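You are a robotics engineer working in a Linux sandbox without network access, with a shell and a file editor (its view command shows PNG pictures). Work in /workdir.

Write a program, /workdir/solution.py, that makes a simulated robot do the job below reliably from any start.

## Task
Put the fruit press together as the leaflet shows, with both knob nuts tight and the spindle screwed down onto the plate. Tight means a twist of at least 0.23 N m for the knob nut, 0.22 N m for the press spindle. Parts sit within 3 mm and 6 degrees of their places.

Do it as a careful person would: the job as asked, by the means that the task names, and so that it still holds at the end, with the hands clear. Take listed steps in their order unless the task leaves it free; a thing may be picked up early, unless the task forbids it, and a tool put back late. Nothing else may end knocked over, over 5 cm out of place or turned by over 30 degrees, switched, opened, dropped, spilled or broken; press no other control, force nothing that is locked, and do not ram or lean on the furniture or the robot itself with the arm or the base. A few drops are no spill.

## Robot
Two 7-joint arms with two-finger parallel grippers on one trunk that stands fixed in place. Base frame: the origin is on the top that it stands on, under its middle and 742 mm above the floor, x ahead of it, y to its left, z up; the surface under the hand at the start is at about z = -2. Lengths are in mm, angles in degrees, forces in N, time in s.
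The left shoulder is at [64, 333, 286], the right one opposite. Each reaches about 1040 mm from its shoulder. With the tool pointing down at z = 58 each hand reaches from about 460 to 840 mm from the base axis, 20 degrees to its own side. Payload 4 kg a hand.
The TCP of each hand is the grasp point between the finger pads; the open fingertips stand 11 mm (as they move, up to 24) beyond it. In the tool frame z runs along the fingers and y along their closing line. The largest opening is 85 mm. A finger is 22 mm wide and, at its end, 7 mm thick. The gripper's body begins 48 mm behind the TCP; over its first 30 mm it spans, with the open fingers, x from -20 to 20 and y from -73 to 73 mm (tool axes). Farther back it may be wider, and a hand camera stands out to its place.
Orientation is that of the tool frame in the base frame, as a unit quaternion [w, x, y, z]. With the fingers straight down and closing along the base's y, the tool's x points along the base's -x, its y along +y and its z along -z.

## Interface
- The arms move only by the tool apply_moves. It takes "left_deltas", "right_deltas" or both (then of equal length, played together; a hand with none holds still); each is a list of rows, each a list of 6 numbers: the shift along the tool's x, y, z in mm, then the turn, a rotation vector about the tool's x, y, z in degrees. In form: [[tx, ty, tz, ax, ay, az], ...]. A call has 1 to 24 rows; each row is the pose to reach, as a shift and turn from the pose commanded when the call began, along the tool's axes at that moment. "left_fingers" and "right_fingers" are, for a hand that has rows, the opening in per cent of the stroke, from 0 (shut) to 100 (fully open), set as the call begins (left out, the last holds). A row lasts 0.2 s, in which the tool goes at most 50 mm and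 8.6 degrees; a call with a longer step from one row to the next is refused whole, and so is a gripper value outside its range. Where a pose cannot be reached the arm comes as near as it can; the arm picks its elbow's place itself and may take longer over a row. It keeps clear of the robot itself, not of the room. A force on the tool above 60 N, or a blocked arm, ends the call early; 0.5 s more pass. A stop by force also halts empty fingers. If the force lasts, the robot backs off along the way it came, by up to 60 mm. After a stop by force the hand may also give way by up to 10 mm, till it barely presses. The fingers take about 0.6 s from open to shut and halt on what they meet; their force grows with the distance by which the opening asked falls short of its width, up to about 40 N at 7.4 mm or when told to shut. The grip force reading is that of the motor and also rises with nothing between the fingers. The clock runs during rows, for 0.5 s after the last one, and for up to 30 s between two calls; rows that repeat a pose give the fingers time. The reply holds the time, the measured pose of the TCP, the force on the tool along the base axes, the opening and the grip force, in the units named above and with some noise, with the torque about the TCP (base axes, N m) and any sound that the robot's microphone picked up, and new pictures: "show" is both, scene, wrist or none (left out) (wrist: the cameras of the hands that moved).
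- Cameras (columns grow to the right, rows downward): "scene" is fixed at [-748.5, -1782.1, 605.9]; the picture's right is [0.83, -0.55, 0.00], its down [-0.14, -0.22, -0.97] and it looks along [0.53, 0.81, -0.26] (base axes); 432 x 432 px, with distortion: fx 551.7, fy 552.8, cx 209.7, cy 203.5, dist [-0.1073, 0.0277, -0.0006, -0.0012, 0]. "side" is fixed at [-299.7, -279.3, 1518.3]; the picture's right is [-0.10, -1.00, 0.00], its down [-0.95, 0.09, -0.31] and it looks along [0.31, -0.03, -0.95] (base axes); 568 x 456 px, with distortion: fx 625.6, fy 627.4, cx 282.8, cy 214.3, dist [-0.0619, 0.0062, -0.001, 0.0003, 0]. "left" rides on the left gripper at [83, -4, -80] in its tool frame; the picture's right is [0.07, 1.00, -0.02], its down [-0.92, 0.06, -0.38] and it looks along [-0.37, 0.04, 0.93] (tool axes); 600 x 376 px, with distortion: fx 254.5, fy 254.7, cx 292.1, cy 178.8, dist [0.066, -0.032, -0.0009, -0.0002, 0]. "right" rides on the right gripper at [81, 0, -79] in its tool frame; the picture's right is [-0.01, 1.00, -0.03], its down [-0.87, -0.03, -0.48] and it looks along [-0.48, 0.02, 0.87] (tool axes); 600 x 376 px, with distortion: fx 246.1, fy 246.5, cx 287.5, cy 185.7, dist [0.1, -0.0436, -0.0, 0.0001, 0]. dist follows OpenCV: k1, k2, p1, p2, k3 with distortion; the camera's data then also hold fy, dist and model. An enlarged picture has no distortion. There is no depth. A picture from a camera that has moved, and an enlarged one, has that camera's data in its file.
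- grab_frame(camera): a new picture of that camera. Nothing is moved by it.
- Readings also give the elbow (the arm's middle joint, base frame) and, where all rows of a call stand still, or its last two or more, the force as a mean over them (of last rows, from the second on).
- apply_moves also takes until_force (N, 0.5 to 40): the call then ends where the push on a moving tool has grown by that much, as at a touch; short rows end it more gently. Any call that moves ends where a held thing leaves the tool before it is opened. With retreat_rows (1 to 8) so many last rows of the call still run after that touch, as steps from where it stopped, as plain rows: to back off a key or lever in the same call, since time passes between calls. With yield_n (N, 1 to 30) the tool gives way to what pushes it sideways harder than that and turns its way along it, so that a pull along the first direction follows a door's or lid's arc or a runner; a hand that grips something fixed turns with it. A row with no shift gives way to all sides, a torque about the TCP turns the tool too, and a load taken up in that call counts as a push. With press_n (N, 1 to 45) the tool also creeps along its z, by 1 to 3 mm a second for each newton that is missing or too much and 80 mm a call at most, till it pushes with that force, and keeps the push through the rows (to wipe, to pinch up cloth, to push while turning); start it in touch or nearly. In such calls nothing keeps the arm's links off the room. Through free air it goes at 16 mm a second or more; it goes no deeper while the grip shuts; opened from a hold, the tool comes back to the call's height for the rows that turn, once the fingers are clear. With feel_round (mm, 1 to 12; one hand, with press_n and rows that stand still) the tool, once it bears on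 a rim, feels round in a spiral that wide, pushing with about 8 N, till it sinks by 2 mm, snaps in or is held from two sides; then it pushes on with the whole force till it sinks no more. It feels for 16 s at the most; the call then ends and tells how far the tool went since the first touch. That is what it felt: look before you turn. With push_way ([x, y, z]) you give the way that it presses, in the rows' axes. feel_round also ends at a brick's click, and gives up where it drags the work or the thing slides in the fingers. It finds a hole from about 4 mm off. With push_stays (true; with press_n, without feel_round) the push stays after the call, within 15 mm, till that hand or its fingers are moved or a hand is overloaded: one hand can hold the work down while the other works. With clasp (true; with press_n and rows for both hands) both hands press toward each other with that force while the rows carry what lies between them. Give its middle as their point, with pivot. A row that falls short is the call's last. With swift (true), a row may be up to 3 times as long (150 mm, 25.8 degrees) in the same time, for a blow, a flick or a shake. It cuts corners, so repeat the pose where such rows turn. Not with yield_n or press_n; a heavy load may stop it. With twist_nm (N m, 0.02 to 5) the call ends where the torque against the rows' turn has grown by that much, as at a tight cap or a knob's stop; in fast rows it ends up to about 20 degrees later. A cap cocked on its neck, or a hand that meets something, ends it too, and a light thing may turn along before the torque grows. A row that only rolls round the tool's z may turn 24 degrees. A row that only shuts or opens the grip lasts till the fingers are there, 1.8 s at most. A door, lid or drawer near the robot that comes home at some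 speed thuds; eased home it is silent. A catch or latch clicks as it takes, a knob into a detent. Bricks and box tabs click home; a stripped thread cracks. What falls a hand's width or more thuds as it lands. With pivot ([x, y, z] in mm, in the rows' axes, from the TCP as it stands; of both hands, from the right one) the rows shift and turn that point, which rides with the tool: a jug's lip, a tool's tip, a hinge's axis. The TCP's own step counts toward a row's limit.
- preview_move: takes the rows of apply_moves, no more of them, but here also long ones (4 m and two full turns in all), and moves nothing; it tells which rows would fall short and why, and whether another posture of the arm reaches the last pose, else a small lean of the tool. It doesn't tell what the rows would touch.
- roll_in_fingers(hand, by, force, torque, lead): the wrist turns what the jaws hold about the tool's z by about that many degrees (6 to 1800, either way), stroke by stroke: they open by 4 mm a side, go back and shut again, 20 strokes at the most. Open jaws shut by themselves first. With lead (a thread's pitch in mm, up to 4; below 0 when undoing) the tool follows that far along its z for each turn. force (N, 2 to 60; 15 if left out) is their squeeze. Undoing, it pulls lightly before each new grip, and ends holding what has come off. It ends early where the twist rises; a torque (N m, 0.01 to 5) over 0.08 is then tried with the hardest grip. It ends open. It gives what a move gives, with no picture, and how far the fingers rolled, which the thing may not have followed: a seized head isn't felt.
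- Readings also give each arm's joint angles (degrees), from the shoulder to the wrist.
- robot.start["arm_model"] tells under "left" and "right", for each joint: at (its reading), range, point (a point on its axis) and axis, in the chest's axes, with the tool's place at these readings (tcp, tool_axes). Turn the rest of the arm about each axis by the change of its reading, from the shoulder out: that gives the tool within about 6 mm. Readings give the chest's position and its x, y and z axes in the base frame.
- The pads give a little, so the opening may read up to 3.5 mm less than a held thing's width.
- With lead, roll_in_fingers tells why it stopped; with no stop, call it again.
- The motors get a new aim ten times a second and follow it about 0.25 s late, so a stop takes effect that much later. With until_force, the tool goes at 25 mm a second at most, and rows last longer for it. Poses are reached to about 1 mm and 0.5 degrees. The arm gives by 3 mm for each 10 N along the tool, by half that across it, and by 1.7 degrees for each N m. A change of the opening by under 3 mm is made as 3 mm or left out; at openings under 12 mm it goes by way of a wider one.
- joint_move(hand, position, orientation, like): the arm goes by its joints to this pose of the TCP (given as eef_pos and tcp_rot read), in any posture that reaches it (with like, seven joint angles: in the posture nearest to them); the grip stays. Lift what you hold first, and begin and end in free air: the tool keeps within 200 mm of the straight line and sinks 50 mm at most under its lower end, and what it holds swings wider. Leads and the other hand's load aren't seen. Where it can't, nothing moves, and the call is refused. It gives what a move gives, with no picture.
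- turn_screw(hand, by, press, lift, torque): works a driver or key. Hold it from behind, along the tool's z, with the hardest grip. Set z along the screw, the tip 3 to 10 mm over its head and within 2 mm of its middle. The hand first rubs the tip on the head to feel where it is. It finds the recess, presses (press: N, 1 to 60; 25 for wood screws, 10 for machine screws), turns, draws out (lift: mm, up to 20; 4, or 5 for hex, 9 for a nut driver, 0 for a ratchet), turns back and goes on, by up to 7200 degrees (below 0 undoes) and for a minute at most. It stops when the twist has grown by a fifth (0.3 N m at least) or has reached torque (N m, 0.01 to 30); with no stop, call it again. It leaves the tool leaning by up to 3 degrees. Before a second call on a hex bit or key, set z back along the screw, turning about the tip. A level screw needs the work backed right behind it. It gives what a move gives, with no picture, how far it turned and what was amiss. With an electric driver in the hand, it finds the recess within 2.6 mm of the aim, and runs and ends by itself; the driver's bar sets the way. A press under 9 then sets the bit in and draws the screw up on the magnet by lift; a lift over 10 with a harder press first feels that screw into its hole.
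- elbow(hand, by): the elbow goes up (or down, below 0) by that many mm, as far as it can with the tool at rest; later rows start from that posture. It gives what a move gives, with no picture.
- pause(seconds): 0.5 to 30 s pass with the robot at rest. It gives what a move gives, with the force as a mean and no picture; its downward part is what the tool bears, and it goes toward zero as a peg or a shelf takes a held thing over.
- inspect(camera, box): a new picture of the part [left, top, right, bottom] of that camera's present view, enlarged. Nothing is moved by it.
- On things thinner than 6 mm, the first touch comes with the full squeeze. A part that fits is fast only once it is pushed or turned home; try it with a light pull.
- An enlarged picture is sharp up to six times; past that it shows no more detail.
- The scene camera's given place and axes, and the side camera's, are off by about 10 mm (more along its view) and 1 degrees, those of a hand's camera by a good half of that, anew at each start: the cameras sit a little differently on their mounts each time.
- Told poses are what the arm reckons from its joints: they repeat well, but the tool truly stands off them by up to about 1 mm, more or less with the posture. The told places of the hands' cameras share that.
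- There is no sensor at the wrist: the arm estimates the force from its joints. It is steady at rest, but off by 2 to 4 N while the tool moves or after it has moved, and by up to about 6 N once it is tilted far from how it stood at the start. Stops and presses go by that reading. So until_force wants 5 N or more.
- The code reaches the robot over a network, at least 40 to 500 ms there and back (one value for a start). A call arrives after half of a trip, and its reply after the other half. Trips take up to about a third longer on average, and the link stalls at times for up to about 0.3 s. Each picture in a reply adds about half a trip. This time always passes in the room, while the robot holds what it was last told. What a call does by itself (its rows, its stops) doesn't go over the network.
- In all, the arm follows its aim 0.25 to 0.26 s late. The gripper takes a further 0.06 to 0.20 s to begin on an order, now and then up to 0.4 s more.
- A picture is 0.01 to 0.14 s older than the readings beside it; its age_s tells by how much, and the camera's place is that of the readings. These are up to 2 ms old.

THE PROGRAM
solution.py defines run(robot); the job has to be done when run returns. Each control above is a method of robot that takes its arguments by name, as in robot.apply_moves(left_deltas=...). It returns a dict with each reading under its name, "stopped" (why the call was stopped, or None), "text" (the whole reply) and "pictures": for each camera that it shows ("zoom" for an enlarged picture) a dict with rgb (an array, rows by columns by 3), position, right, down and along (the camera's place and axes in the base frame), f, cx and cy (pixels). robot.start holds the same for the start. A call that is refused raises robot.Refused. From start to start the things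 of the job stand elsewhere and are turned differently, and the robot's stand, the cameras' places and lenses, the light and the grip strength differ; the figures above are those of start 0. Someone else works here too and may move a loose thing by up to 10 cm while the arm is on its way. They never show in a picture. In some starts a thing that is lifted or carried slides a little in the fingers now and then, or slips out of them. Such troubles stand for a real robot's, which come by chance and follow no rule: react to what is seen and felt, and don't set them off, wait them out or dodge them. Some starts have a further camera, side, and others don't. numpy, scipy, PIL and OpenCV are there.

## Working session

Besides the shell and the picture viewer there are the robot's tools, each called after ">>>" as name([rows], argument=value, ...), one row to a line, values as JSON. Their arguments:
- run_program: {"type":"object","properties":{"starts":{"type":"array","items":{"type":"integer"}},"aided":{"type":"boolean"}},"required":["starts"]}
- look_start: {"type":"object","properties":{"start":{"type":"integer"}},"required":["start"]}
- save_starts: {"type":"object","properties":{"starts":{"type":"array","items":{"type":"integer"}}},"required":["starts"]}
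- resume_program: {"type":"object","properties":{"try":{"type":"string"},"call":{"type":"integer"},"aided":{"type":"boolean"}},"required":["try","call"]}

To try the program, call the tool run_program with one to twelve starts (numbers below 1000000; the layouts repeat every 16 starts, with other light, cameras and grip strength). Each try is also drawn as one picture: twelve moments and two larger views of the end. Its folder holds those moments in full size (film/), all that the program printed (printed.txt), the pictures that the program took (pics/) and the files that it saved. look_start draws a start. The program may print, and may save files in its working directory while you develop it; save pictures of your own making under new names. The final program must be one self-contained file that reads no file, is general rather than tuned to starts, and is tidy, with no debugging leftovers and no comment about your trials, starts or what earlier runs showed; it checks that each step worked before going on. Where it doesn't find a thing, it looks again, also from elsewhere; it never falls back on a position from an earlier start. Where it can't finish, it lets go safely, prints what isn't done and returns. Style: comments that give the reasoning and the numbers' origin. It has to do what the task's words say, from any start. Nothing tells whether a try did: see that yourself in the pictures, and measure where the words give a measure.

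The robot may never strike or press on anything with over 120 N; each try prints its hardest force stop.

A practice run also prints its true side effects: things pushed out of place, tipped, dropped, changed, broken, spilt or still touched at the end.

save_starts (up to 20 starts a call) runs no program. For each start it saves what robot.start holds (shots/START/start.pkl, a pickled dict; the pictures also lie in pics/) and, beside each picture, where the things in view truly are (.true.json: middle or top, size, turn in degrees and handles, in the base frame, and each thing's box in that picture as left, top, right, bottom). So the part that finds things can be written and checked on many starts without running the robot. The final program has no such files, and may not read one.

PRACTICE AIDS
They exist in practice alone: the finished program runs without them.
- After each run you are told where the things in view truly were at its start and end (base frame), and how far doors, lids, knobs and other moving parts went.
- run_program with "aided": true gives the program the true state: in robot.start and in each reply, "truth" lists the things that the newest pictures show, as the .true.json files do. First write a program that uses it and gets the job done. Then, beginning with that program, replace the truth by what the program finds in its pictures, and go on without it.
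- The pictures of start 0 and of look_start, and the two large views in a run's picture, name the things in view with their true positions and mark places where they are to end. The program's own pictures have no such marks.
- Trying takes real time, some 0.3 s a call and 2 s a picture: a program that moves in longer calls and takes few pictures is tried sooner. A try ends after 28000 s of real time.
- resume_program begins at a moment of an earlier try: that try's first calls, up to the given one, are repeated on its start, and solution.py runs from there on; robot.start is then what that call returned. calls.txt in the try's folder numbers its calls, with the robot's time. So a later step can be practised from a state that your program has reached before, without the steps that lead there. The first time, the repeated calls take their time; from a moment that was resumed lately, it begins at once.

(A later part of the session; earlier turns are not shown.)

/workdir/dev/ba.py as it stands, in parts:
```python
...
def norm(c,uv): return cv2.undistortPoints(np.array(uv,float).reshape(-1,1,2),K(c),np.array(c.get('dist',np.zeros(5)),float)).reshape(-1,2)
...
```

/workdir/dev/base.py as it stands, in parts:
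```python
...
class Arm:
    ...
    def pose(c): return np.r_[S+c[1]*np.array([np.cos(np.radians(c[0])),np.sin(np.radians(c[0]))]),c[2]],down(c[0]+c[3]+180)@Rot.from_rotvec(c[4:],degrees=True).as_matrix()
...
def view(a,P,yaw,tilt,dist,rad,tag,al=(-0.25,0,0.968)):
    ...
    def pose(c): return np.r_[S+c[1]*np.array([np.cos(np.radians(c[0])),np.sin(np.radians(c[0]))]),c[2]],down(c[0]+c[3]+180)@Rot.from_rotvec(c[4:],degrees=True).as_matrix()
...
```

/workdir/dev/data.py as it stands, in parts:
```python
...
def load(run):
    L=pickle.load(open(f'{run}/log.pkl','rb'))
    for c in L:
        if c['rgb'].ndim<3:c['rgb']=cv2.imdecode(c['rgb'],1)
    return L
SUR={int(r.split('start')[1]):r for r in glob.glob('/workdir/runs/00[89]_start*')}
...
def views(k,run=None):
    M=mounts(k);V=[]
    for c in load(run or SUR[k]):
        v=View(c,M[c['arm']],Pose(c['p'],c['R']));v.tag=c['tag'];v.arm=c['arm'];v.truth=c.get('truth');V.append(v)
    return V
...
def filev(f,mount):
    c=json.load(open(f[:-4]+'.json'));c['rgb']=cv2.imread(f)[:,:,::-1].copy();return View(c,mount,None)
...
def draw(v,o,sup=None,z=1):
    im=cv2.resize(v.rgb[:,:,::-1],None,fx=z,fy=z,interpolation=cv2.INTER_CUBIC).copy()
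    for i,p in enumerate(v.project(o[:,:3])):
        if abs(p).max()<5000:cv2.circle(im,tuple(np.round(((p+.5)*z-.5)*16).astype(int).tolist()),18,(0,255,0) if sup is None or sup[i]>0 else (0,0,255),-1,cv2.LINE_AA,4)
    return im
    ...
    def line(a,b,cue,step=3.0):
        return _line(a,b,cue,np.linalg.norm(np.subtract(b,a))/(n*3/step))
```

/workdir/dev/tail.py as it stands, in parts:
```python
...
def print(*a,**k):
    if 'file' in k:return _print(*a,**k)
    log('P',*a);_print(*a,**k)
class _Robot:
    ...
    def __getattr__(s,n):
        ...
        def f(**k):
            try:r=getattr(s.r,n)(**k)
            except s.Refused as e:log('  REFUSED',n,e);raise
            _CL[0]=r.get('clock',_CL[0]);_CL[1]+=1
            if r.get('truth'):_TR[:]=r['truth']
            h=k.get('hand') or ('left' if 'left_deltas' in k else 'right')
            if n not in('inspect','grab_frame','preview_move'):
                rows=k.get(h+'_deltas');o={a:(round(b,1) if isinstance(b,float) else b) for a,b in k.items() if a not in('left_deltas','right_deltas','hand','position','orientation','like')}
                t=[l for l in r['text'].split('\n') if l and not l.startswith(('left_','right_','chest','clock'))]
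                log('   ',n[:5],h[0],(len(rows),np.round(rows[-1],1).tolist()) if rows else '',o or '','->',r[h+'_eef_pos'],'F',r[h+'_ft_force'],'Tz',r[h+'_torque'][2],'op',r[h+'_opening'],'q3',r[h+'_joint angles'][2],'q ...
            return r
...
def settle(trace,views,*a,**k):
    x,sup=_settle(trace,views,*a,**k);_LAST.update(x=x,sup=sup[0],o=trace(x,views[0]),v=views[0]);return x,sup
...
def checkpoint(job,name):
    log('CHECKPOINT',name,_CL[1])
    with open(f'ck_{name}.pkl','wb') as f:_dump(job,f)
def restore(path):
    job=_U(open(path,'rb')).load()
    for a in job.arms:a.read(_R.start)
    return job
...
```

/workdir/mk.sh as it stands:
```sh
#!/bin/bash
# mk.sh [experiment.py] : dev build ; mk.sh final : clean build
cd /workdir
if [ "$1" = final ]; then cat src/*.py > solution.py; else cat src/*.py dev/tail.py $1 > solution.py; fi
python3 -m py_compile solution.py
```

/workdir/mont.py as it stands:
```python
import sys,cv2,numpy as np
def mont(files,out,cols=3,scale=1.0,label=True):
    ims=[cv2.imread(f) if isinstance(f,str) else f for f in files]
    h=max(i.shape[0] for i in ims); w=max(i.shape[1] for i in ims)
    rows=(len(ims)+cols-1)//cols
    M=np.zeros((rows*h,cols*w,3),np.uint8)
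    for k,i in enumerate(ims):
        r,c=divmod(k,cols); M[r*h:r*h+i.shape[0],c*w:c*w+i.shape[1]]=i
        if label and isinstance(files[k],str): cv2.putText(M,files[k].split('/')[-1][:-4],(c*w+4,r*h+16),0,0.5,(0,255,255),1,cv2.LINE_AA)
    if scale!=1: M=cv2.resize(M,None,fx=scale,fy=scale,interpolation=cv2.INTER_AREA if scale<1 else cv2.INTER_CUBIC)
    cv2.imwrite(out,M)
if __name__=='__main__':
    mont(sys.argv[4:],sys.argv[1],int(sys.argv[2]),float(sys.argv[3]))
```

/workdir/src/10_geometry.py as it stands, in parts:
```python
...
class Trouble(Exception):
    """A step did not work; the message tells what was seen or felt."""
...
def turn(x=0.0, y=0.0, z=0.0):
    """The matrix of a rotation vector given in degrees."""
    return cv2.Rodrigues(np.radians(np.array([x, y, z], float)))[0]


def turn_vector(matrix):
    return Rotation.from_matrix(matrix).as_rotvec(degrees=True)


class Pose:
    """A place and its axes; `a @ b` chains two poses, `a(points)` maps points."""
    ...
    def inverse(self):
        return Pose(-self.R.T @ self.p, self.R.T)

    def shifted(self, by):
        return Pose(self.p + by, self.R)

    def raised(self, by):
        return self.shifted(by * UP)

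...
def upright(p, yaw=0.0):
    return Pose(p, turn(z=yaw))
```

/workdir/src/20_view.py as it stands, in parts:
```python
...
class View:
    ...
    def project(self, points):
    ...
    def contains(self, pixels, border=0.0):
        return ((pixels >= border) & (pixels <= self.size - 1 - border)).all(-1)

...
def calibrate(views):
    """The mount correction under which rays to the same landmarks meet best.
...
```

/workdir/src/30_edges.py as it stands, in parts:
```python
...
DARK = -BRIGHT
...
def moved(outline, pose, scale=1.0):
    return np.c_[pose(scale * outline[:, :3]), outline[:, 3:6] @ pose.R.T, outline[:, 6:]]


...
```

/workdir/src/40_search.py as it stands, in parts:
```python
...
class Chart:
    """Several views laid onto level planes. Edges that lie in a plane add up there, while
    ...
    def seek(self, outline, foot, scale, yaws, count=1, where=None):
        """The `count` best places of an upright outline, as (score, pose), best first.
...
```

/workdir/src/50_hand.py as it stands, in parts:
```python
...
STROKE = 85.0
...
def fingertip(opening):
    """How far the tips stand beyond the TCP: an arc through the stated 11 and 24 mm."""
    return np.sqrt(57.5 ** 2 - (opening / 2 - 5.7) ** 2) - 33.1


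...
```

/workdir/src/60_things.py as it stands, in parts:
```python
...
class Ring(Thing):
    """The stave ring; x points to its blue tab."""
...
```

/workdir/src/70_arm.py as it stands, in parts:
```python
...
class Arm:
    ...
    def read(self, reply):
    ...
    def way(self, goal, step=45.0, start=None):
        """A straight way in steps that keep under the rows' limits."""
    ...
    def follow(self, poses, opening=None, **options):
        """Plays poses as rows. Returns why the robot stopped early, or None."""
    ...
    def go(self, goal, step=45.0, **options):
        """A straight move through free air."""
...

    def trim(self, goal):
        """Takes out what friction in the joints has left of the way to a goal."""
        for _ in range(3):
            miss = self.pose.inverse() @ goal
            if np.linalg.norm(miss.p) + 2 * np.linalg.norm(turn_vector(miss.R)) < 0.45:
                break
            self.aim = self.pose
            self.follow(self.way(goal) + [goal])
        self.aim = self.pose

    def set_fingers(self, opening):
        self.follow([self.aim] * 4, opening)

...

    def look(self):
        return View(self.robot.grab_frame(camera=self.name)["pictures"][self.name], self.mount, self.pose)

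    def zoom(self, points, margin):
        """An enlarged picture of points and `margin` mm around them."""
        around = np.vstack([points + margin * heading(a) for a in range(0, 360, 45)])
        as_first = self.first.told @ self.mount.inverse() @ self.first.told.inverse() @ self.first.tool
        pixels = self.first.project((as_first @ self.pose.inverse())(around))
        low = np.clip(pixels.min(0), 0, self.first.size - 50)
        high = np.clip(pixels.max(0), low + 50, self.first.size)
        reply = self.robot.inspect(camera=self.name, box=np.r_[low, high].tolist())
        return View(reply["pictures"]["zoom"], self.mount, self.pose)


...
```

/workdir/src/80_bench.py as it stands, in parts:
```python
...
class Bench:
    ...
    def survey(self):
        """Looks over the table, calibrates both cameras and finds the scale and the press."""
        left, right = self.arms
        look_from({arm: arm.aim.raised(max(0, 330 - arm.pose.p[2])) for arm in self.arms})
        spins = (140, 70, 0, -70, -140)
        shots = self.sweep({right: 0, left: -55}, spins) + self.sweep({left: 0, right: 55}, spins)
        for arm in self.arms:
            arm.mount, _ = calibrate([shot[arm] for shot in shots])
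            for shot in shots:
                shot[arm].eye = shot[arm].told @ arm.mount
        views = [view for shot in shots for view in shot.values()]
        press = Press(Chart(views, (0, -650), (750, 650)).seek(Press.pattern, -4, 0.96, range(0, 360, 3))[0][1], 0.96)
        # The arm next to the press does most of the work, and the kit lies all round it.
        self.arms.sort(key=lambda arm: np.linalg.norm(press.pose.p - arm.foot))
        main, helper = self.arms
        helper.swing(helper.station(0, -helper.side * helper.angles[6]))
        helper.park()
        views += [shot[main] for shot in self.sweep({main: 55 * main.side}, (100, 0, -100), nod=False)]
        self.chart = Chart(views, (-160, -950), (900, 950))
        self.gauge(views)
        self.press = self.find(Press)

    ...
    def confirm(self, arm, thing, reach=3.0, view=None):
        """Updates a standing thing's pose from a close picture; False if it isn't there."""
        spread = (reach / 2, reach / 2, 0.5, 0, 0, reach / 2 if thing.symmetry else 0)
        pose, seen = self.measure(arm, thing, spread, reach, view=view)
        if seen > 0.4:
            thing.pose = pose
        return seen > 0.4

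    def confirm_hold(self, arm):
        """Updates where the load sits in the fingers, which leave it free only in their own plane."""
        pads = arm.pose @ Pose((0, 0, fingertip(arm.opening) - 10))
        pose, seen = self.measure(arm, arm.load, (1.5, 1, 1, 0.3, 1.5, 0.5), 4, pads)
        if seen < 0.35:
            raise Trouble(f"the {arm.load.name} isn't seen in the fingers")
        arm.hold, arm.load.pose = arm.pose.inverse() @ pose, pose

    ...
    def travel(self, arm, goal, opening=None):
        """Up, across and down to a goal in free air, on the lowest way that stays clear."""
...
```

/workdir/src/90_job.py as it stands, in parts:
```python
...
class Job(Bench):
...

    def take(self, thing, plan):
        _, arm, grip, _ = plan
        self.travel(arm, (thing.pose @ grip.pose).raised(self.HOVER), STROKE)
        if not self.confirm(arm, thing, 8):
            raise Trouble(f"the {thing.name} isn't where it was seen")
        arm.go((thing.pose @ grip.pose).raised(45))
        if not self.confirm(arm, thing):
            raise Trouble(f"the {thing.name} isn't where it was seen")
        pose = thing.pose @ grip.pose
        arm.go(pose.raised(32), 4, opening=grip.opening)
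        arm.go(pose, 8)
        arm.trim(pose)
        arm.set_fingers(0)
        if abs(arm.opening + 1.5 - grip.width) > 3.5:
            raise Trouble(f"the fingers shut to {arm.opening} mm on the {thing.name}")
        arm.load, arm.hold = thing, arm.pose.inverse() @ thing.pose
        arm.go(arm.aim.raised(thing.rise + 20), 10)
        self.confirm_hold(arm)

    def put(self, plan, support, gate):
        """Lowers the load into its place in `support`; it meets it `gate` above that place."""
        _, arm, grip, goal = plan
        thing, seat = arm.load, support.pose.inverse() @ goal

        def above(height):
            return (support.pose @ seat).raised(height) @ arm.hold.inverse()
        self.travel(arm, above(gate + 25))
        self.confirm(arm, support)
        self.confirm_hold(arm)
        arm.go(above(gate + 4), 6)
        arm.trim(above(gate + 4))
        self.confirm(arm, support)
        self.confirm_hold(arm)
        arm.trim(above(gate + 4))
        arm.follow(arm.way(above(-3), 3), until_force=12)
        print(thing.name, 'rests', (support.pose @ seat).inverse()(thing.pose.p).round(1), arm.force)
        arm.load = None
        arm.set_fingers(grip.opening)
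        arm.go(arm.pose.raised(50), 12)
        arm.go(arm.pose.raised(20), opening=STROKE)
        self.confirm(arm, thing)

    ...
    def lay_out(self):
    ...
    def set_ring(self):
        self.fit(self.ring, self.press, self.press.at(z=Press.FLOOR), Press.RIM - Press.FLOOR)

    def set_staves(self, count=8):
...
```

View /workdir/v/a.png

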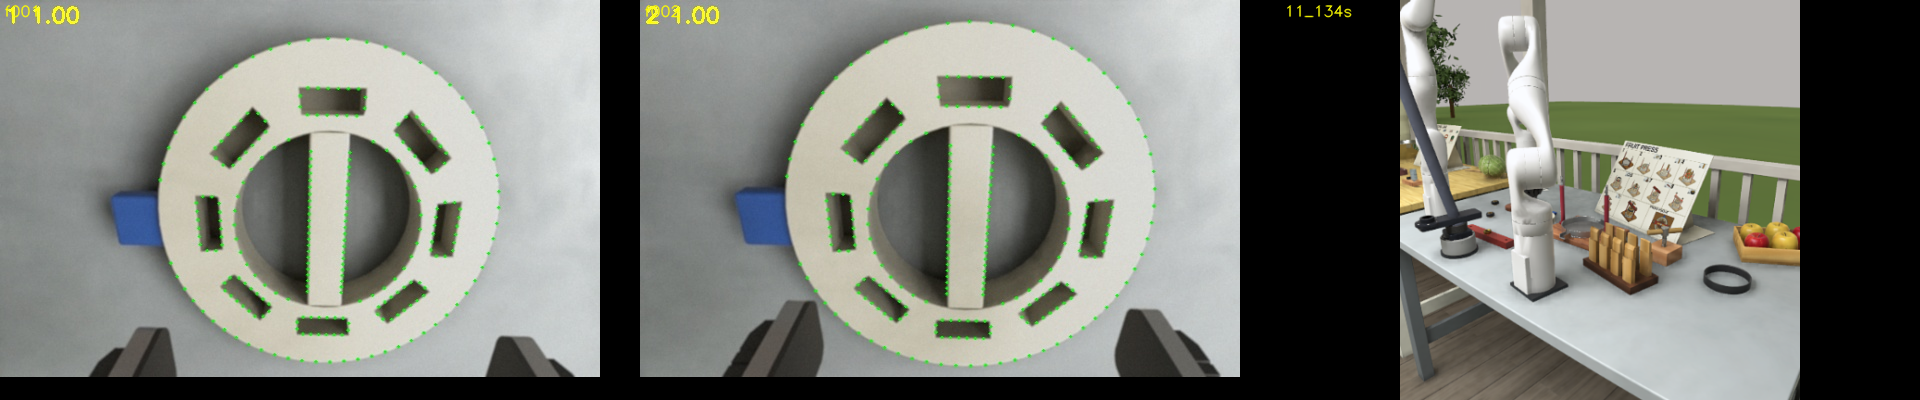

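```bash
cd /workdir && sed -i "s/not l.startswith(('left_','right_','chest','clock'))\]/not l.startswith(('left_','right_','chest','clock','left joints','right joints'))]/; s/'op',r\[h+'_opening'\],/'op',r[h+'_opening'],r[h+'_grip_force'],/" dev/tail.py && cat > dev/x.py <<'E'
def snap(arm,name):cv2.imwrite(name+'.jpg',arm.look().rgb[:,:,::-1])
def main(robot):
    job=restore('/workdir/runs/012_start8/ck_laid.pkl');arm=job.arms[0];arm.aim=arm.pose
    print([(a.name,a.mount.p,turn_vector(a.mount.R)) for a in job.arms])
    snap(arm,'a0');arm.set_fingers(0);snap(arm,'a1');arm.set_fingers(0)
    for k,d in enumerate((4,6,10,25)):
        arm.follow(arm.way(arm.aim.raised(d),5));snap(arm,f'a{k+2}')
    goal=arm.pose.raised(20);off=np.zeros(3)
    for step in (3,1.5):
      for k in range(5):
        g=goal.shifted(off);arm.follow([g.raised(8)]*2+arm.way(g,step,g.raised(8))+[g]);e=arm.pose.p-goal.p;print(e,turn_vector(arm.pose.R@goal.R.T));off-=e
E
./mk.sh dev/x.py
```

```text
(no output)
```

>>> resume_program(try="012_start8", call=37)

```text
start 8: the program ran to its end; ended at 162 s after 22 calls; force stops 0; side effects: none; picture: runs/013_start8/film.png
truly, at the start (base frame, mm): stave ring middle [322.0, 58.0, 3.0], turned -86.0 degrees; stave middle [230.0, -349.0, 51.0], turned 84.0 degrees; stave middle [225.0, -395.0, 51.0], turned 84.0 degrees; stave middle [221.0, -441.0, 51.0], turned 80.0 degrees; stave middle [216.0, -487.0, 51.0], turned 84.0 degrees; stave middle [288.0, -355.0, 51.0], turned -96.0 degrees; stave middle [283.0, -401.0, 51.0], turned -96.0 degrees; stave middle [278.0, -447.0, 51.0], turned -96.0 degrees; stave middle [274.0, -493.0, 51.0], turned -96.0 degrees; iron hoop middle [414.0, -638.0, 3.0], turned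 -47.0 degrees; pressing plate middle [336.0, 247.0, 40.0], turned -30.0 degrees; cross beam middle [108.0, 28.0, 7.0], turned -80.0 degrees; knob nut middle [214.0, 224.0, 1.0], turned -53.0 degrees; knob nut middle [301.0, 355.0, 1.0], turned -95.0 degrees; press spindle middle [409.0, -445.0, 42.0], turned 148.0 degrees; leaflet middle [613.0, -226.0, 126.0], turned -97.0 degrees
truly, at the end (base frame, mm): stave ring middle [324.0, 52.0, 3.0], turned -83.0 degrees; stave middle [230.0, -349.0, 51.0], turned 84.0 degrees; stave middle [225.0, -395.0, 51.0], turned 84.0 degrees; stave middle [221.0, -441.0, 51.0], turned 80.0 degrees; stave middle [216.0, -487.0, 51.0], turned 84.0 degrees; stave middle [288.0, -355.0, 51.0], turned -96.0 degrees; stave middle [283.0, -401.0, 51.0], turned -96.0 degrees; stave middle [278.0, -447.0, 51.0], turned -96.0 degrees; stave middle [274.0, -493.0, 51.0], turned -96.0 degrees; iron hoop middle [414.0, -638.0, 3.0], turned -47.0 degrees; pressing plate middle [336.0, 247.0, 40.0], turned -30.0 degrees; cross beam middle [108.0, 28.0, 7.0], turned -80.0 degrees; knob nut middle [214.0, 224.0, 1.0], turned -53.0 degrees; knob nut middle [301.0, 355.0, 1.0], turned -95.0 degrees; press spindle middle [409.0, -445.0, 42.0], turned 148.0 degrees; leaflet middle [613.0, -226.0, 126.0], turned -97.0 degrees
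[('right', array([-2.64, -0.74, -1.03]), array([-0.07, -0.3 , -0.52])), ('left', array([ 2.36, -4.38,  7.63]), array([-0.47,  0.24,  0.27]))]
[-0.6 -0.2  0.4] [0. 0. 0.]
[ 1.  -0.3 -0.4] [0. 0. 0.]
[-0.5  0.1 -0.3] [0. 0. 0.]
[0.  0.2 0.1] [0. 0. 0.]
[-0.1  0.  -0.2] [0. 0. 0.]
[0.  0.5 0.8] [0. 0. 0.]
[ 0.  -0.8 -0.7] [0. 0. 0.]
[0.2 0.4 0.6] [0. 0. 0.]
[-0.1  0.  -0.2] [0. 0. 0.]
[0.  0.3 0.4] [0. 0. 0.]
```

```bash
cd /workdir && head -12 runs/013_start8/log.txt | cut -c1-220; python3 mont.py v/a.png 3 1 runs/013_start8/a*.jpg; python3 -c "
import numpy as np;print(np.load('dev/mount8.npy').round(2))"
```

```text
[0 0s] P [('right', array([-2.64, -0.74, -1.03]), array([-0.07, -0.3 , -0.52])), ('left', array([ 2.36, -4.38,  7.63]), array([-0.47,  0.24,  0.27]))]
[2 132s]     apply r (4, [0.0, 0.0, 0.0, 0.0, 0.0, 0.0]) {'right_fingers': 0.0} -> [311.9, 70.9, 25.1] F [0.0, 1.5, 1.7] Tz 0.27 op 14.8 63.4 q3 2.0 q7 -148.9  
[4 134s]     apply r (4, [0.0, 0.0, 0.0, 0.0, 0.0, 0.0]) {'right_fingers': 0.0} -> [311.7, 70.7, 25.0] F [0.8, 1.1, 0.4] Tz 0.09 op 14.8 62.4 q3 2.0 q7 -148.8  
[5 135s]     apply r (1, [0.4, -0.0, -4.0, 0.0, 0.0, 0.0])  -> [311.9, 70.6, 28.4] F [-1.6, 0.4, -2.0] Tz 0.04 op 14.8 62.4 q3 2.0 q7 -148.8  
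[7 136s]     apply r (2, [0.5, -0.1, -6.0, 0.0, 0.0, 0.0])  -> [311.6, 70.9, 35.5] F [-2.6, 1.9, -5.0] Tz 0.1 op 14.8 62.6 q3 2.1 q7 -148.7  
[9 138s]     apply r (3, [0.9, -0.1, -10.0, 0.0, 0.0, 0.0])  -> [311.9, 71.1, 45.1] F [-0.7, 1.7, -4.4] Tz 0.03 op 14.8 63.0 q3 2.1 q7 -148.5  
[11 140s]     apply r (5, [2.2, -0.3, -24.9, 0.0, 0.0, 0.0])  -> [312.1, 71.2, 70.2] F [-0.6, 2.4, -1.6] Tz 0.09 op 0.0 46.8 q3 2.3 q7 -148.3 stopped in row 5 (right hand): the held thing left the tool; the commanded pos
[13 142s]     apply r (6, [1.7, -0.2, -19.9, 0.0, 0.0, 0.0])  -> [311.5, 71.0, 90.6] F [-1.1, 1.1, -0.7] Tz 0.26 op 0.0 47.4 q3 2.6 q7 -148.0  
[13 142s] P [-0.6 -0.2  0.4] [0. 0. 0.]
[14 144s]     apply r (6, [-0.2, -0.6, 0.4, 0.0, 0.0, 0.0])  -> [313.1, 70.9, 89.8] F [-1.5, 0.9, -0.9] Tz 0.23 op 0.0 47.4 q3 2.7 q7 -147.8  
[14 144s] P [ 1.  -0.3 -0.4] [0. 0. 0.]
[15 146s]     apply r (6, [-0.3, 1.0, -0.4, 0.0, 0.0, 0.0])  -> [311.6, 71.3, 89.9] F [0.3, 1.3, -1.1] Tz 0.16 op 0.0 47.3 q3 2.8 q7 -147.9  
[[ 2.17 -4.93  8.09 -0.53  0.27  0.3 ]
 [-2.91 -0.8  -0.57 -0.06 -0.25 -0.57]]
```

View /workdir/v/a.png

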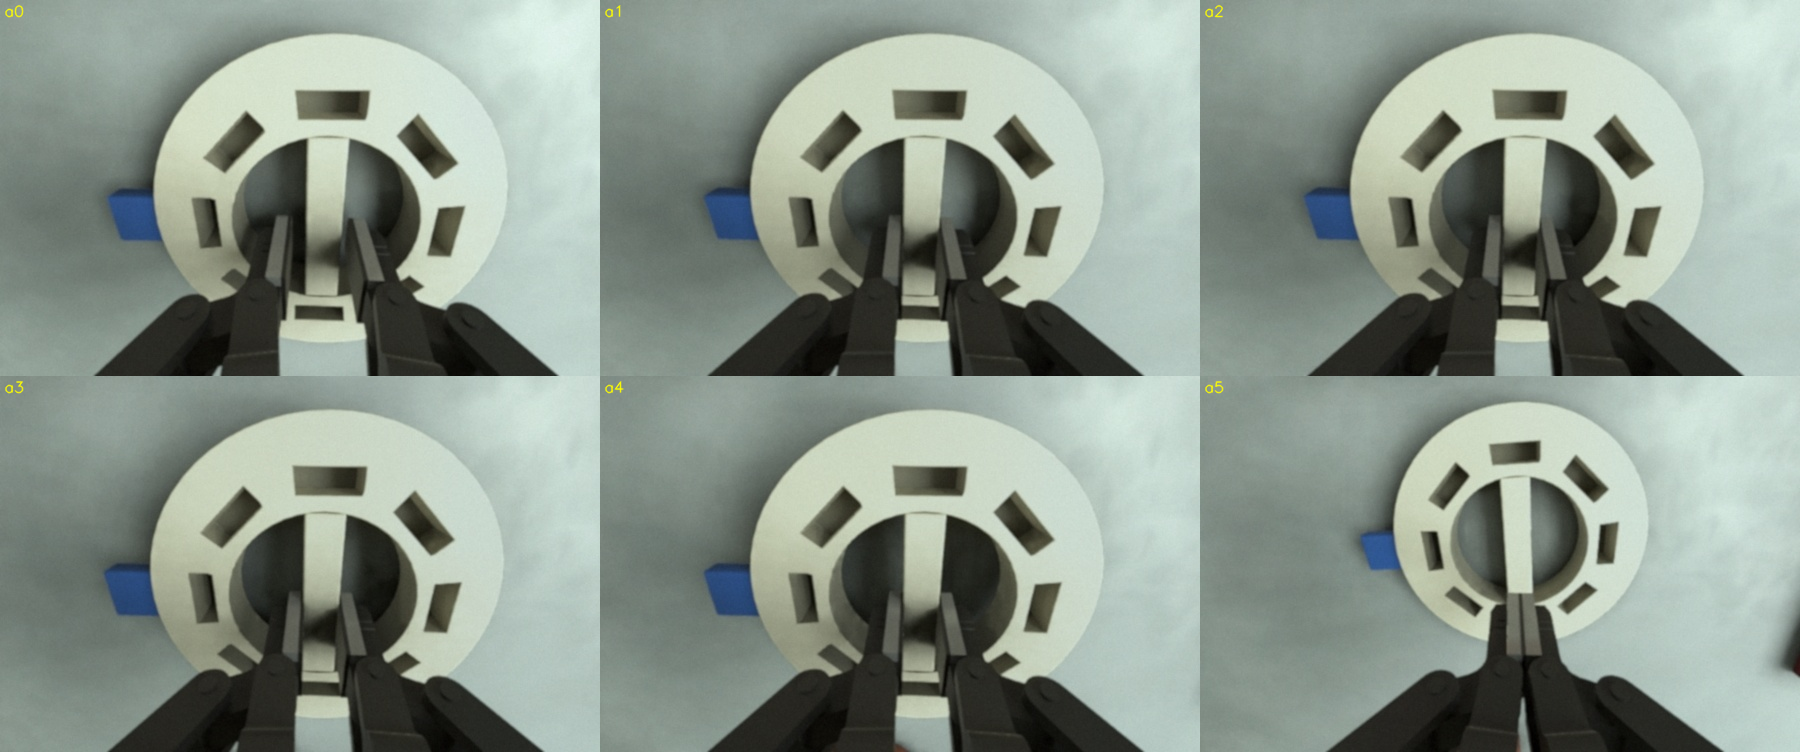

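```bash
cd /workdir/dev && ls ../runs/013_start8/pics ../runs/012_start8/pics | grep png | tr '\n' ' '; cat ../runs/012_start8/pics/030_zoom.json; cat ../runs/013_start8/pics/*right.json | tail -c 500; cat > t2.py <<'E'
from data import *
M=Pose([-2.64,-.74,-1.03],turn(-.07,-.3,-.52));ML=Pose([2.36,-4.38,7.63],turn(-.47,.24,.27))
pose=upright((311.9,58,-7),3)
def f(V,n,fine=.3,ds=0):
    x,sup=settle(lambda x,v:moved(Ring.face,pose@Pose(x[:3],turn(*x[3:6])),.922+x[6]),V,(5,5,10,1,1,2,ds),5,fine)
    print(n,V[0].eye.p.round(),x[:3]+pose.p,x[3:6],round(x[6]+.922,4),np.nanmean(np.concatenate(sup)).round(2))
W=[]
for n in sorted(glob.glob('../runs/012_start8/pics/*zoom.png'))+sorted(glob.glob('../runs/013_start8/pics/*right.png'))[:2]:W.append(filev(n,M));f(W[-1:],n[-14:])
f(W[:3],'all',ds=.02)
for a,m in(('right',M),('left',ML)):
    V=[filev(n,m) for n in sorted(glob.glob(f'../runs/012_start8/pics/*{a}.png'))];V=[v for v in V if v.contains(v.project(pose.p),40)];f(V,a+str(len(V)),.6,.02)
A=[v for v in views(8,'../runs/010_start8') if v.tag=='ring']
for v in A[:8]:f([v],'L'+str(v.dist.any()))
E
python3 t2.py
```

```text
000_left.png 000_right.png 000_scene.png 000_side.png 001_left.png 001_right.png 005_left.png 005_right.png 006_left.png 006_right.png 007_left.png 007_right.png 009_left.png 009_right.png 010_left.png 010_right.png 011_left.png 011_right.png 013_left.png 013_right.png 014_left.png 014_right.png 019_left.png 019_right.png 020_left.png 020_right.png 021_left.png 021_right.png 023_left.png 023_right.png 024_left.png 024_right.png 025_left.png 025_right.png 027_left.png 027_right.png 028_left.png 028_right.png 035_right.png 037_right.png 038_right.png 043_zoom.png 045_zoom.png 053_right.png 055_right.png 059_right.png 061_right.png 063_right.png 065_right.png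 982, -0.0588, -0.016], "down": [-0.0602, 0.9087, 0.413], "along": [-0.0097, 0.4132, -0.9106], "f": 262.4, "cx": 303.7, "cy": 187.9, "fy": 262.4, "dist": [0.0665, -0.0225, -0.0009, 0.0019, 0], "model": "radial", "age_s": 0.053}{"position": [319.3, 0.7, 151.8], "right": [-0.9982, -0.059, -0.0161], "down": [-0.0604, 0.9091, 0.4121], "along": [-0.0096, 0.4123, -0.911], "f": 262.4, "cx": 303.7, "cy": 187.9, "fy": 262.4, "dist": [0.0665, -0.0225, -0.0009, 0.0019, 0], "model": "radial", "age_s": 0.044}s/043_zoom.png [323.  -1. 175.] [311.76  58.43  -5.41] [0.06 0.16 0.05] 0.922 1.0
s/045_zoom.png [323.  -1. 152.] [311.93  58.25  -5.43] [0.09 0.19 0.05] 0.922 1.0
/053_right.png [322.  -1. 107.] [311.83  58.3   -5.53] [0.06 0.19 0.05] 0.922 0.84
/055_right.png [322.  -1. 107.] [313.08  58.18  -5.6 ] [ 0.08  0.12 -0.71] 0.922 0.82
all [323.  -1. 175.] [311.82  58.5   -5.9 ] [0.06 0.19 0.06] 0.9248 0.95
right13 [ 316. -386.  475.] [311.49  59.88  -7.21] [0.11 0.17 0.09] 0.9276 0.8
left13 [160. 101. 466.] [311.86  57.59  -8.69] [ 0.08 -0.09 -0.05] 0.9236 0.98
LTrue [342. 139. 236.] [311.79  57.65  -8.46] [ 0.07 -0.08 -0.03] 0.922 0.99
LFalse [342. 139. 236.] [311.76  57.68  -8.29] [ 0.01 -0.17 -0.07] 0.922 1.0
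LTrue [403.  38. 236.] [311.76  57.78  -8.65] [ 0.07  0.08 -0.08] 0.922 1.0
LFalse [403.  38. 236.] [311.74  57.83  -8.48] [ 0.1   0.12 -0.11] 0.922 1.0
LTrue [301. -23. 235.] [311.92  57.37  -8.2 ] [-0.12  0.01 -0.06] 0.922 0.97
LFalse [301. -23. 235.] [311.97  57.39  -8.09] [-0.01  0.05 -0.05] 0.922 1.0
LTrue [240.  78. 236.] [311.85  57.7   -8.31] [-0.01 -0.11 -0.02] 0.922 0.99
LFalse [240.  78. 236.] [311.86  57.65  -8.23] [ 0.01 -0.21 -0.03] 0.922 1.0cat: ../runs/012_start8/pics/030_zoom.json: No such file or directory
```

```bash
cd /workdir/dev && cat > t3.py <<'E'
from data import *
def tips(op):
    y,z=op/2,fingertip(op);o=[]
    for g in(1,-1):
        c=np.array([(-11,y,z-25),(-11,y,z),(11,y,z),(11,y+7.5,z),(11,y+7.5,z-6)])*(1,g,1)
        c=c[::g]
        o+=[line(a,b,DARK,1) for a,b in zip(c,c[1:])]
    return np.vstack(o)
A=[v for v in views(8,'../runs/010_start8') if v.tag=='open' and not v.dist.any()];ims=[]
for a in('left','right'):
    V=[v for v in A if v.arm==a]
    tr=lambda x,v:moved(tips(85.3),v.tool@Pose(x))
    x,sup=settle(tr,V,(3,3,3),5,.2);print(a,x,np.nanmean(np.concatenate(sup)));ims+=[draw(v,tr(x,v),u) for v,u in zip(V,sup)]
mont(ims,'../v/a.png',2,1)
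for k in sorted(SUR):
    A=views(k);print(k,end=' ')
    for a in('left','right'):
        V=[v for v in A if v.arm==a];x,sup=settle(tr,V,(3,3,3),5,.3);print(x,np.nanmean(np.concatenate(sup)).round(2),end=' ')
    print()
E
python3 t3.py
```

```text
left [ 0.35  0.89 -2.4 ] 0.22033898305084745
right [ 2.12 -1.22 -0.98] 0.08333333333333333
0 [-3.   -0.07  3.18] 0.11 [-6.49  0.47 10.72] 0.11 
1 [-3.87  0.2   3.57] 0.12 [-5.02  0.7   5.89] 0.15 
2 [-4.45 -0.53 13.28] 0.09 [-2.36 -0.52  4.21] 0.12 
3 [-2.91 -1.68  3.84] 0.11 [-4.32 -0.88  3.31] 0.14 
4 [-4.97 -0.18  5.37] 0.09 [-4.79 -0.29  4.34] 0.12 
5 [-3.99 -0.24  2.95] 0.14 [-1.4  -3.69 -0.21] 0.09 
6 [ 3.95  4.02 -3.59] 0.09 [-4.48 -0.32  4.8 ] 0.15 
7 [-7.03 -2.07  7.68] 0.11 [-4.86 -0.06  5.56] 0.07 
8 [-4.17 -0.98  5.05] 0.14 [-6.87  1.57  7.73] 0.08 
9 [-5.11 -0.19  4.57] 0.12 [-3.   -0.28  4.57] 0.14 
11 [-3.6  -0.22  2.66] 0.1 [-3.95  0.58  3.84] 0.09 
12 [-1.89 -0.89  6.69] 0.09 [-3.85 -0.55  6.52] 0.08 
13 [-2.77 -0.21  3.46] 0.09 [-3.71 -1.16  2.66] 0.12 
14 [-5.65 -1.5   5.38] 0.1 [-4.62 -1.41  5.11] 0.13 
```

View /workdir/v/a.png

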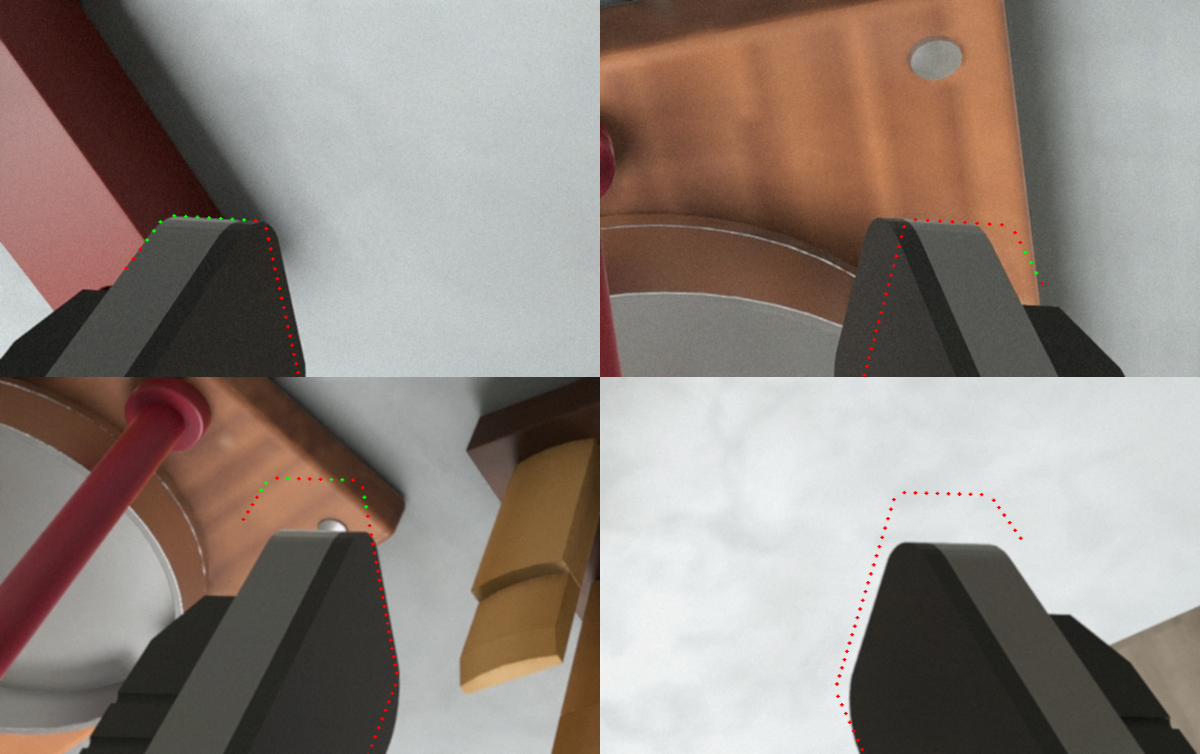

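```bash
cd /workdir/dev && sed -i 's/c=c\[::g\]/c=c[::-g]/; s/(11,y+7.5,z-6)/(11,y+7.5,z-12)/' t3.py && python3 t3.py
```

```text
left [-2.81 -0.24  0.54] 0.618421052631579
right [-2.28 -0.67 -1.92] 0.6629213483146067
0 [ 0.13 -0.03  0.15] 0.68 [0.15 0.24 0.72] 0.67 
1 [0.14 0.22 0.88] 0.66 [-0.23  0.79  0.73] 0.67 
2 [ 0.04 -0.2   0.08] 0.66 [-0.14 -0.1   0.74] 0.69 
3 [ 0.19 -1.45  1.  ] 0.67 [-0.59 -0.25  0.01] 0.66 
4 [-0.57 -0.21  1.08] 0.67 [ 0.12 -0.15 -0.04] 0.69 
5 [-0.05 -0.27  0.37] 0.63 [0.55 0.02 0.31] 0.65 
6 [ 0.25 -0.24  0.02] 0.66 [-0.3  -0.36  2.2 ] 0.67 
7 [-0.08 -0.2   0.41] 0.67 [-0.04 -0.66  2.01] 0.68 
8 [ 0.52 -0.31  0.34] 0.64 [ 0.49 -0.63 -1.92] 0.64 
9 [ 0.14 -0.21 -0.16] 0.69 [ 0.02 -0.26  0.92] 0.67 
11 [ 0.18 -0.08  0.13] 0.64 [ 0.83 -0.14 -1.02] 0.68 
12 [ 0.09 -0.12  0.71] 0.67 [ 0.38 -0.85  1.29] 0.69 
13 [ 0.99 -0.32 -0.57] 0.69 [ 1.12  0.01 -2.34] 0.68 
14 [ 0.68 -0.28 -0.51] 0.66 [ 0.01 -0.24  1.09] 0.68 
```

View /workdir/v/a.png

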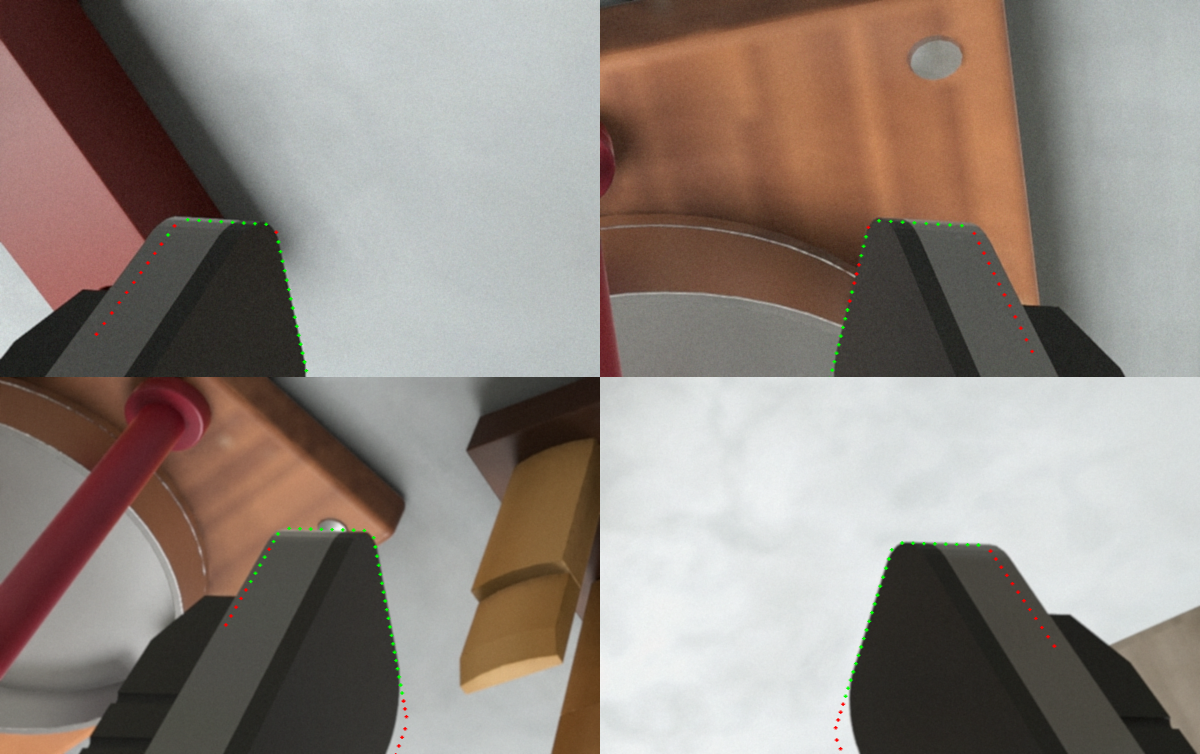

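```bash
cd /workdir && cat >> src/50_hand.py <<'E'
def fingertip_offset(views):
    """By how much the open fingertips seem out of place, in the tool's frame.

    Far landmarks fix a camera's axes well, but its place only to a millimetre or two."""
    y, z = STROKE / 2 + 0.15, fingertip(STROKE)
    edges = np.array([[(-11, y, z - 30), (-11, y, z - 10)], [(-3, y, z), (9, y, z)],
                      [(11, y + 0.5, z), (11, y + 6.5, z)], [(11, y + 7.5, z - 2), (11, y + 7.5, z - 11)]])
    outline = np.vstack([line(b, a, DARK, 1) for a, b in edges] + [line(a, b, DARK, 1) for a, b in edges * (1, -1, 1)])
    return settle(lambda x, view: moved(outline, view.tool @ Pose(x)), views, (2, 2, 2), 4)[0]


E
cd dev && cat > t3.py <<'E'
from data import *
X=[]
for k in sorted(SUR):
    A=views(k)
    for a in('left','right'):X.append(fingertip_offset([v for v in A if v.arm==a]))
    if k in(7,8,12,13):print(k,X[-2:])
print(np.mean(X,0),np.std(X,0))
E
python3 t3.py
```

```text
7 [array([-0.2 , -0.21,  0.39]), array([-0.14, -0.67,  1.95])]
8 [array([ 0.4 , -0.32,  0.29]), array([ 0.35, -0.64, -1.94])]
12 [array([-0.03, -0.13,  0.72]), array([ 0.26, -0.87,  1.27])]
13 [array([ 0.86, -0.33, -0.6 ]), array([ 1.04,  0.  , -2.35])]
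[ 0.02 -0.23  0.29] [0.46 0.38 0.96]
```

```bash
cd /workdir && cat > ed.py <<'E'
def sub(f,a,b,n=1):
    f='/workdir/src/'+[x for x in __import__('os').listdir('/workdir/src') if x.startswith(str(f))][0] if isinstance(f,int) else f
    s=open(f).read();assert s.count(a)>=1,('missing',a);assert n!=1 or s.count(a)==1,('many',a);open(f,'w').write(s.replace(a,b))
def between(f,a,b,new):
    f='/workdir/src/'+[x for x in __import__('os').listdir('/workdir/src') if x.startswith(str(f))][0] if isinstance(f,int) else f
    s=open(f).read();assert s.count(a)==1,(s.count(a),a);i=s.index(a);j=s.index(b,i+len(a)) if b else len(s);open(f,'w').write(s[:i]+new+s[j:])
E
python3 - <<'E'
from ed import *
sub(80,'''            arm.mount, _ = calibrate([shot[arm] for shot in shots])
            for shot in shots:
                shot[arm].eye = shot[arm].told @ arm.mount
''','''            arm.calibrate([shot[arm] for shot in shots])
''')
sub(70,'''    def look(self):''','''    def calibrate(self, views):
        """Finds how the camera truly sits on the hand, and corrects the views."""
        def adopt(mount):
            self.mount = mount
            for view in views + [self.first]:
                view.eye = view.told @ mount
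        adopt(calibrate(views)[0])
        adopt(self.mount.shifted(-self.first.told.R.T @ self.first.tool.R @ fingertip_offset(views)))

    def look(self):''')
sub(70,'''        as_first = self.first.told @ self.mount.inverse() @ self.first.told.inverse() @ self.first.tool
        pixels = self.first.project((as_first @ self.pose.inverse())(around))''','''        pixels = self.first.project((self.first.tool @ self.pose.inverse())(around))''')
between(70,'    def trim(','    def set_fingers','''    def trim(self, goal, within=0.4):
        """Takes out what friction in the joints has left of the way to a goal. Tiny moves
        stick, but coming down again from a little higher repeats the same error."""
        for _ in range(5):
            miss = goal.p - self.pose.p
            if np.linalg.norm(miss[:2]) < within:
                break
            aim = Pose(self.aim.p + 0.75 * miss, goal.R)
            self.follow([aim.raised(z) for z in (5, 8, 5.3, 2.7, 0, 0)])

''')
between(90,'    def take(','    def put(','''    def refind(self, arm, thing):
        chart = Chart([arm.look()], thing.pose.p - 260, thing.pose.p + 260)
        yaws = thing.pose.yaw + (np.arange(-180, 180, 4) / thing.symmetry if thing.symmetry else np.zeros(1))
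        for _, pose in chart.seek(thing.pattern, thing.pose.p[2], self.scale, yaws, 2):
            thing.pose = pose
            if self.confirm(arm, thing, 8):
                return
        raise Trouble(f"the {thing.name} isn't where it was seen")

    def take(self, thing, plan):
        _, arm, grip, _ = plan
        self.travel(arm, (thing.pose @ grip.pose).raised(self.HOVER), STROKE)
        if not self.confirm(arm, thing, 8):
            self.refind(arm, thing)
        arm.go((thing.pose @ grip.pose).raised(45))
        if not self.confirm(arm, thing):
            raise Trouble(f"the {thing.name} isn't where it was seen")
        pose, stood = thing.pose @ grip.pose, thing.pose
        arm.go(pose.raised(32), 4, opening=grip.opening)
        arm.go(pose, 8)
        arm.trim(pose, 0.8)
        arm.set_fingers(0)
        if abs(arm.opening + 1 - grip.width) > 3.5:
            raise Trouble(f"the fingers shut to {arm.opening} mm on the {thing.name}")
        arm.load, arm.hold = thing, arm.pose.inverse() @ thing.pose
        try:
            arm.go(arm.aim.raised(thing.rise + 30), 10)
            self.confirm_hold(arm)
        except Trouble as e:
            print(e)
            arm.load, thing.pose = None, stood
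            self.take(thing, plan)

''')
sub(90,'''        arm.trim(above(gate + 4))
        self.confirm(arm, support)
        self.confirm_hold(arm)
''','''        self.confirm(arm, support)
        self.confirm_hold(arm)
''')
E
cat > dev/x.py <<'E'
def main(robot):
    job=Job(robot);job.lay_out();print(job.table,job.scale);checkpoint(job,'laid')
    job.set_ring();checkpoint(job,'ring')
    job.set_staves(2);checkpoint(job,'s2')
E
./mk.sh dev/x.py
```

```text
(no output)
```

>>> run_program(starts=[8], aided=true)

```text
start 8: the program ran to its end; ended at 252 s after 107 calls; force stops 0; side effects: none; picture: runs/014_start8/film.png
truly, at the start (base frame, mm): stave ring middle [322.0, 58.0, 3.0], turned -86.0 degrees; stave middle [230.0, -349.0, 51.0], turned 84.0 degrees; stave middle [225.0, -395.0, 51.0], turned 84.0 degrees; stave middle [221.0, -441.0, 51.0], turned 80.0 degrees; stave middle [216.0, -487.0, 51.0], turned 84.0 degrees; stave middle [288.0, -355.0, 51.0], turned -96.0 degrees; stave middle [283.0, -401.0, 51.0], turned -96.0 degrees; stave middle [278.0, -447.0, 51.0], turned -96.0 degrees; stave middle [274.0, -493.0, 51.0], turned -96.0 degrees; iron hoop middle [414.0, -638.0, 3.0], turned -47.0 degrees; pressing plate middle [336.0, 247.0, 40.0], turned -30.0 degrees; cross beam middle [108.0, 28.0, 7.0], turned -80.0 degrees; knob nut middle [214.0, 224.0, 1.0], turned -53.0 degrees; knob nut middle [301.0, 355.0, 1.0], turned -95.0 degrees; press spindle middle [409.0, -445.0, 42.0], turned 148.0 degrees; leaflet middle [613.0, -226.0, 126.0], turned -97.0 degrees
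truly, at the end (base frame, mm): stave ring middle [365.0, -158.0, 27.0], turned -82.0 degrees; stave middle [230.0, -349.0, 51.0], turned 84.0 degrees; stave middle [225.0, -395.0, 51.0], turned 84.0 degrees; stave middle [221.0, -441.0, 51.0], turned 80.0 degrees; stave middle [325.0, -200.0, 76.0], turned 142.0 degrees; stave middle [403.0, -2.0, 9.0], turned 19.0 degrees; stave middle [283.0, -401.0, 51.0], turned -96.0 degrees; stave middle [278.0, -447.0, 51.0], turned -96.0 degrees; stave middle [273.0, -493.0, 51.0], turned -96.0 degrees; iron hoop middle [414.0, -638.0, 3.0], turned -47.0 degrees; pressing plate middle [336.0, 247.0, 40.0], turned -30.0 degrees; cross beam middle [108.0, 28.0, 7.0], turned -80.0 degrees; knob nut middle [214.0, 224.0, 1.0], turned -53.0 degrees; knob nut middle [301.0, 355.0, 1.0], turned -95.0 degrees; press spindle middle [409.0, -445.0, 42.0], turned 148.0 degrees; leaflet middle [613.0, -226.0, 126.0], turned -97.0 degrees
-7.880216890112556 0.9214041336267983
stave ring rests [0.2 0.1 2.8] [-0.2 -0.2 -0.7]
slot 0 stave 0
stave rests [ 0.4  0.3 18.4] [-1.1  2.1 -0.5]
slot 225 stave 7
stave rests [0.1 0.  0.5] [-0.8  0.2  9.3]
```

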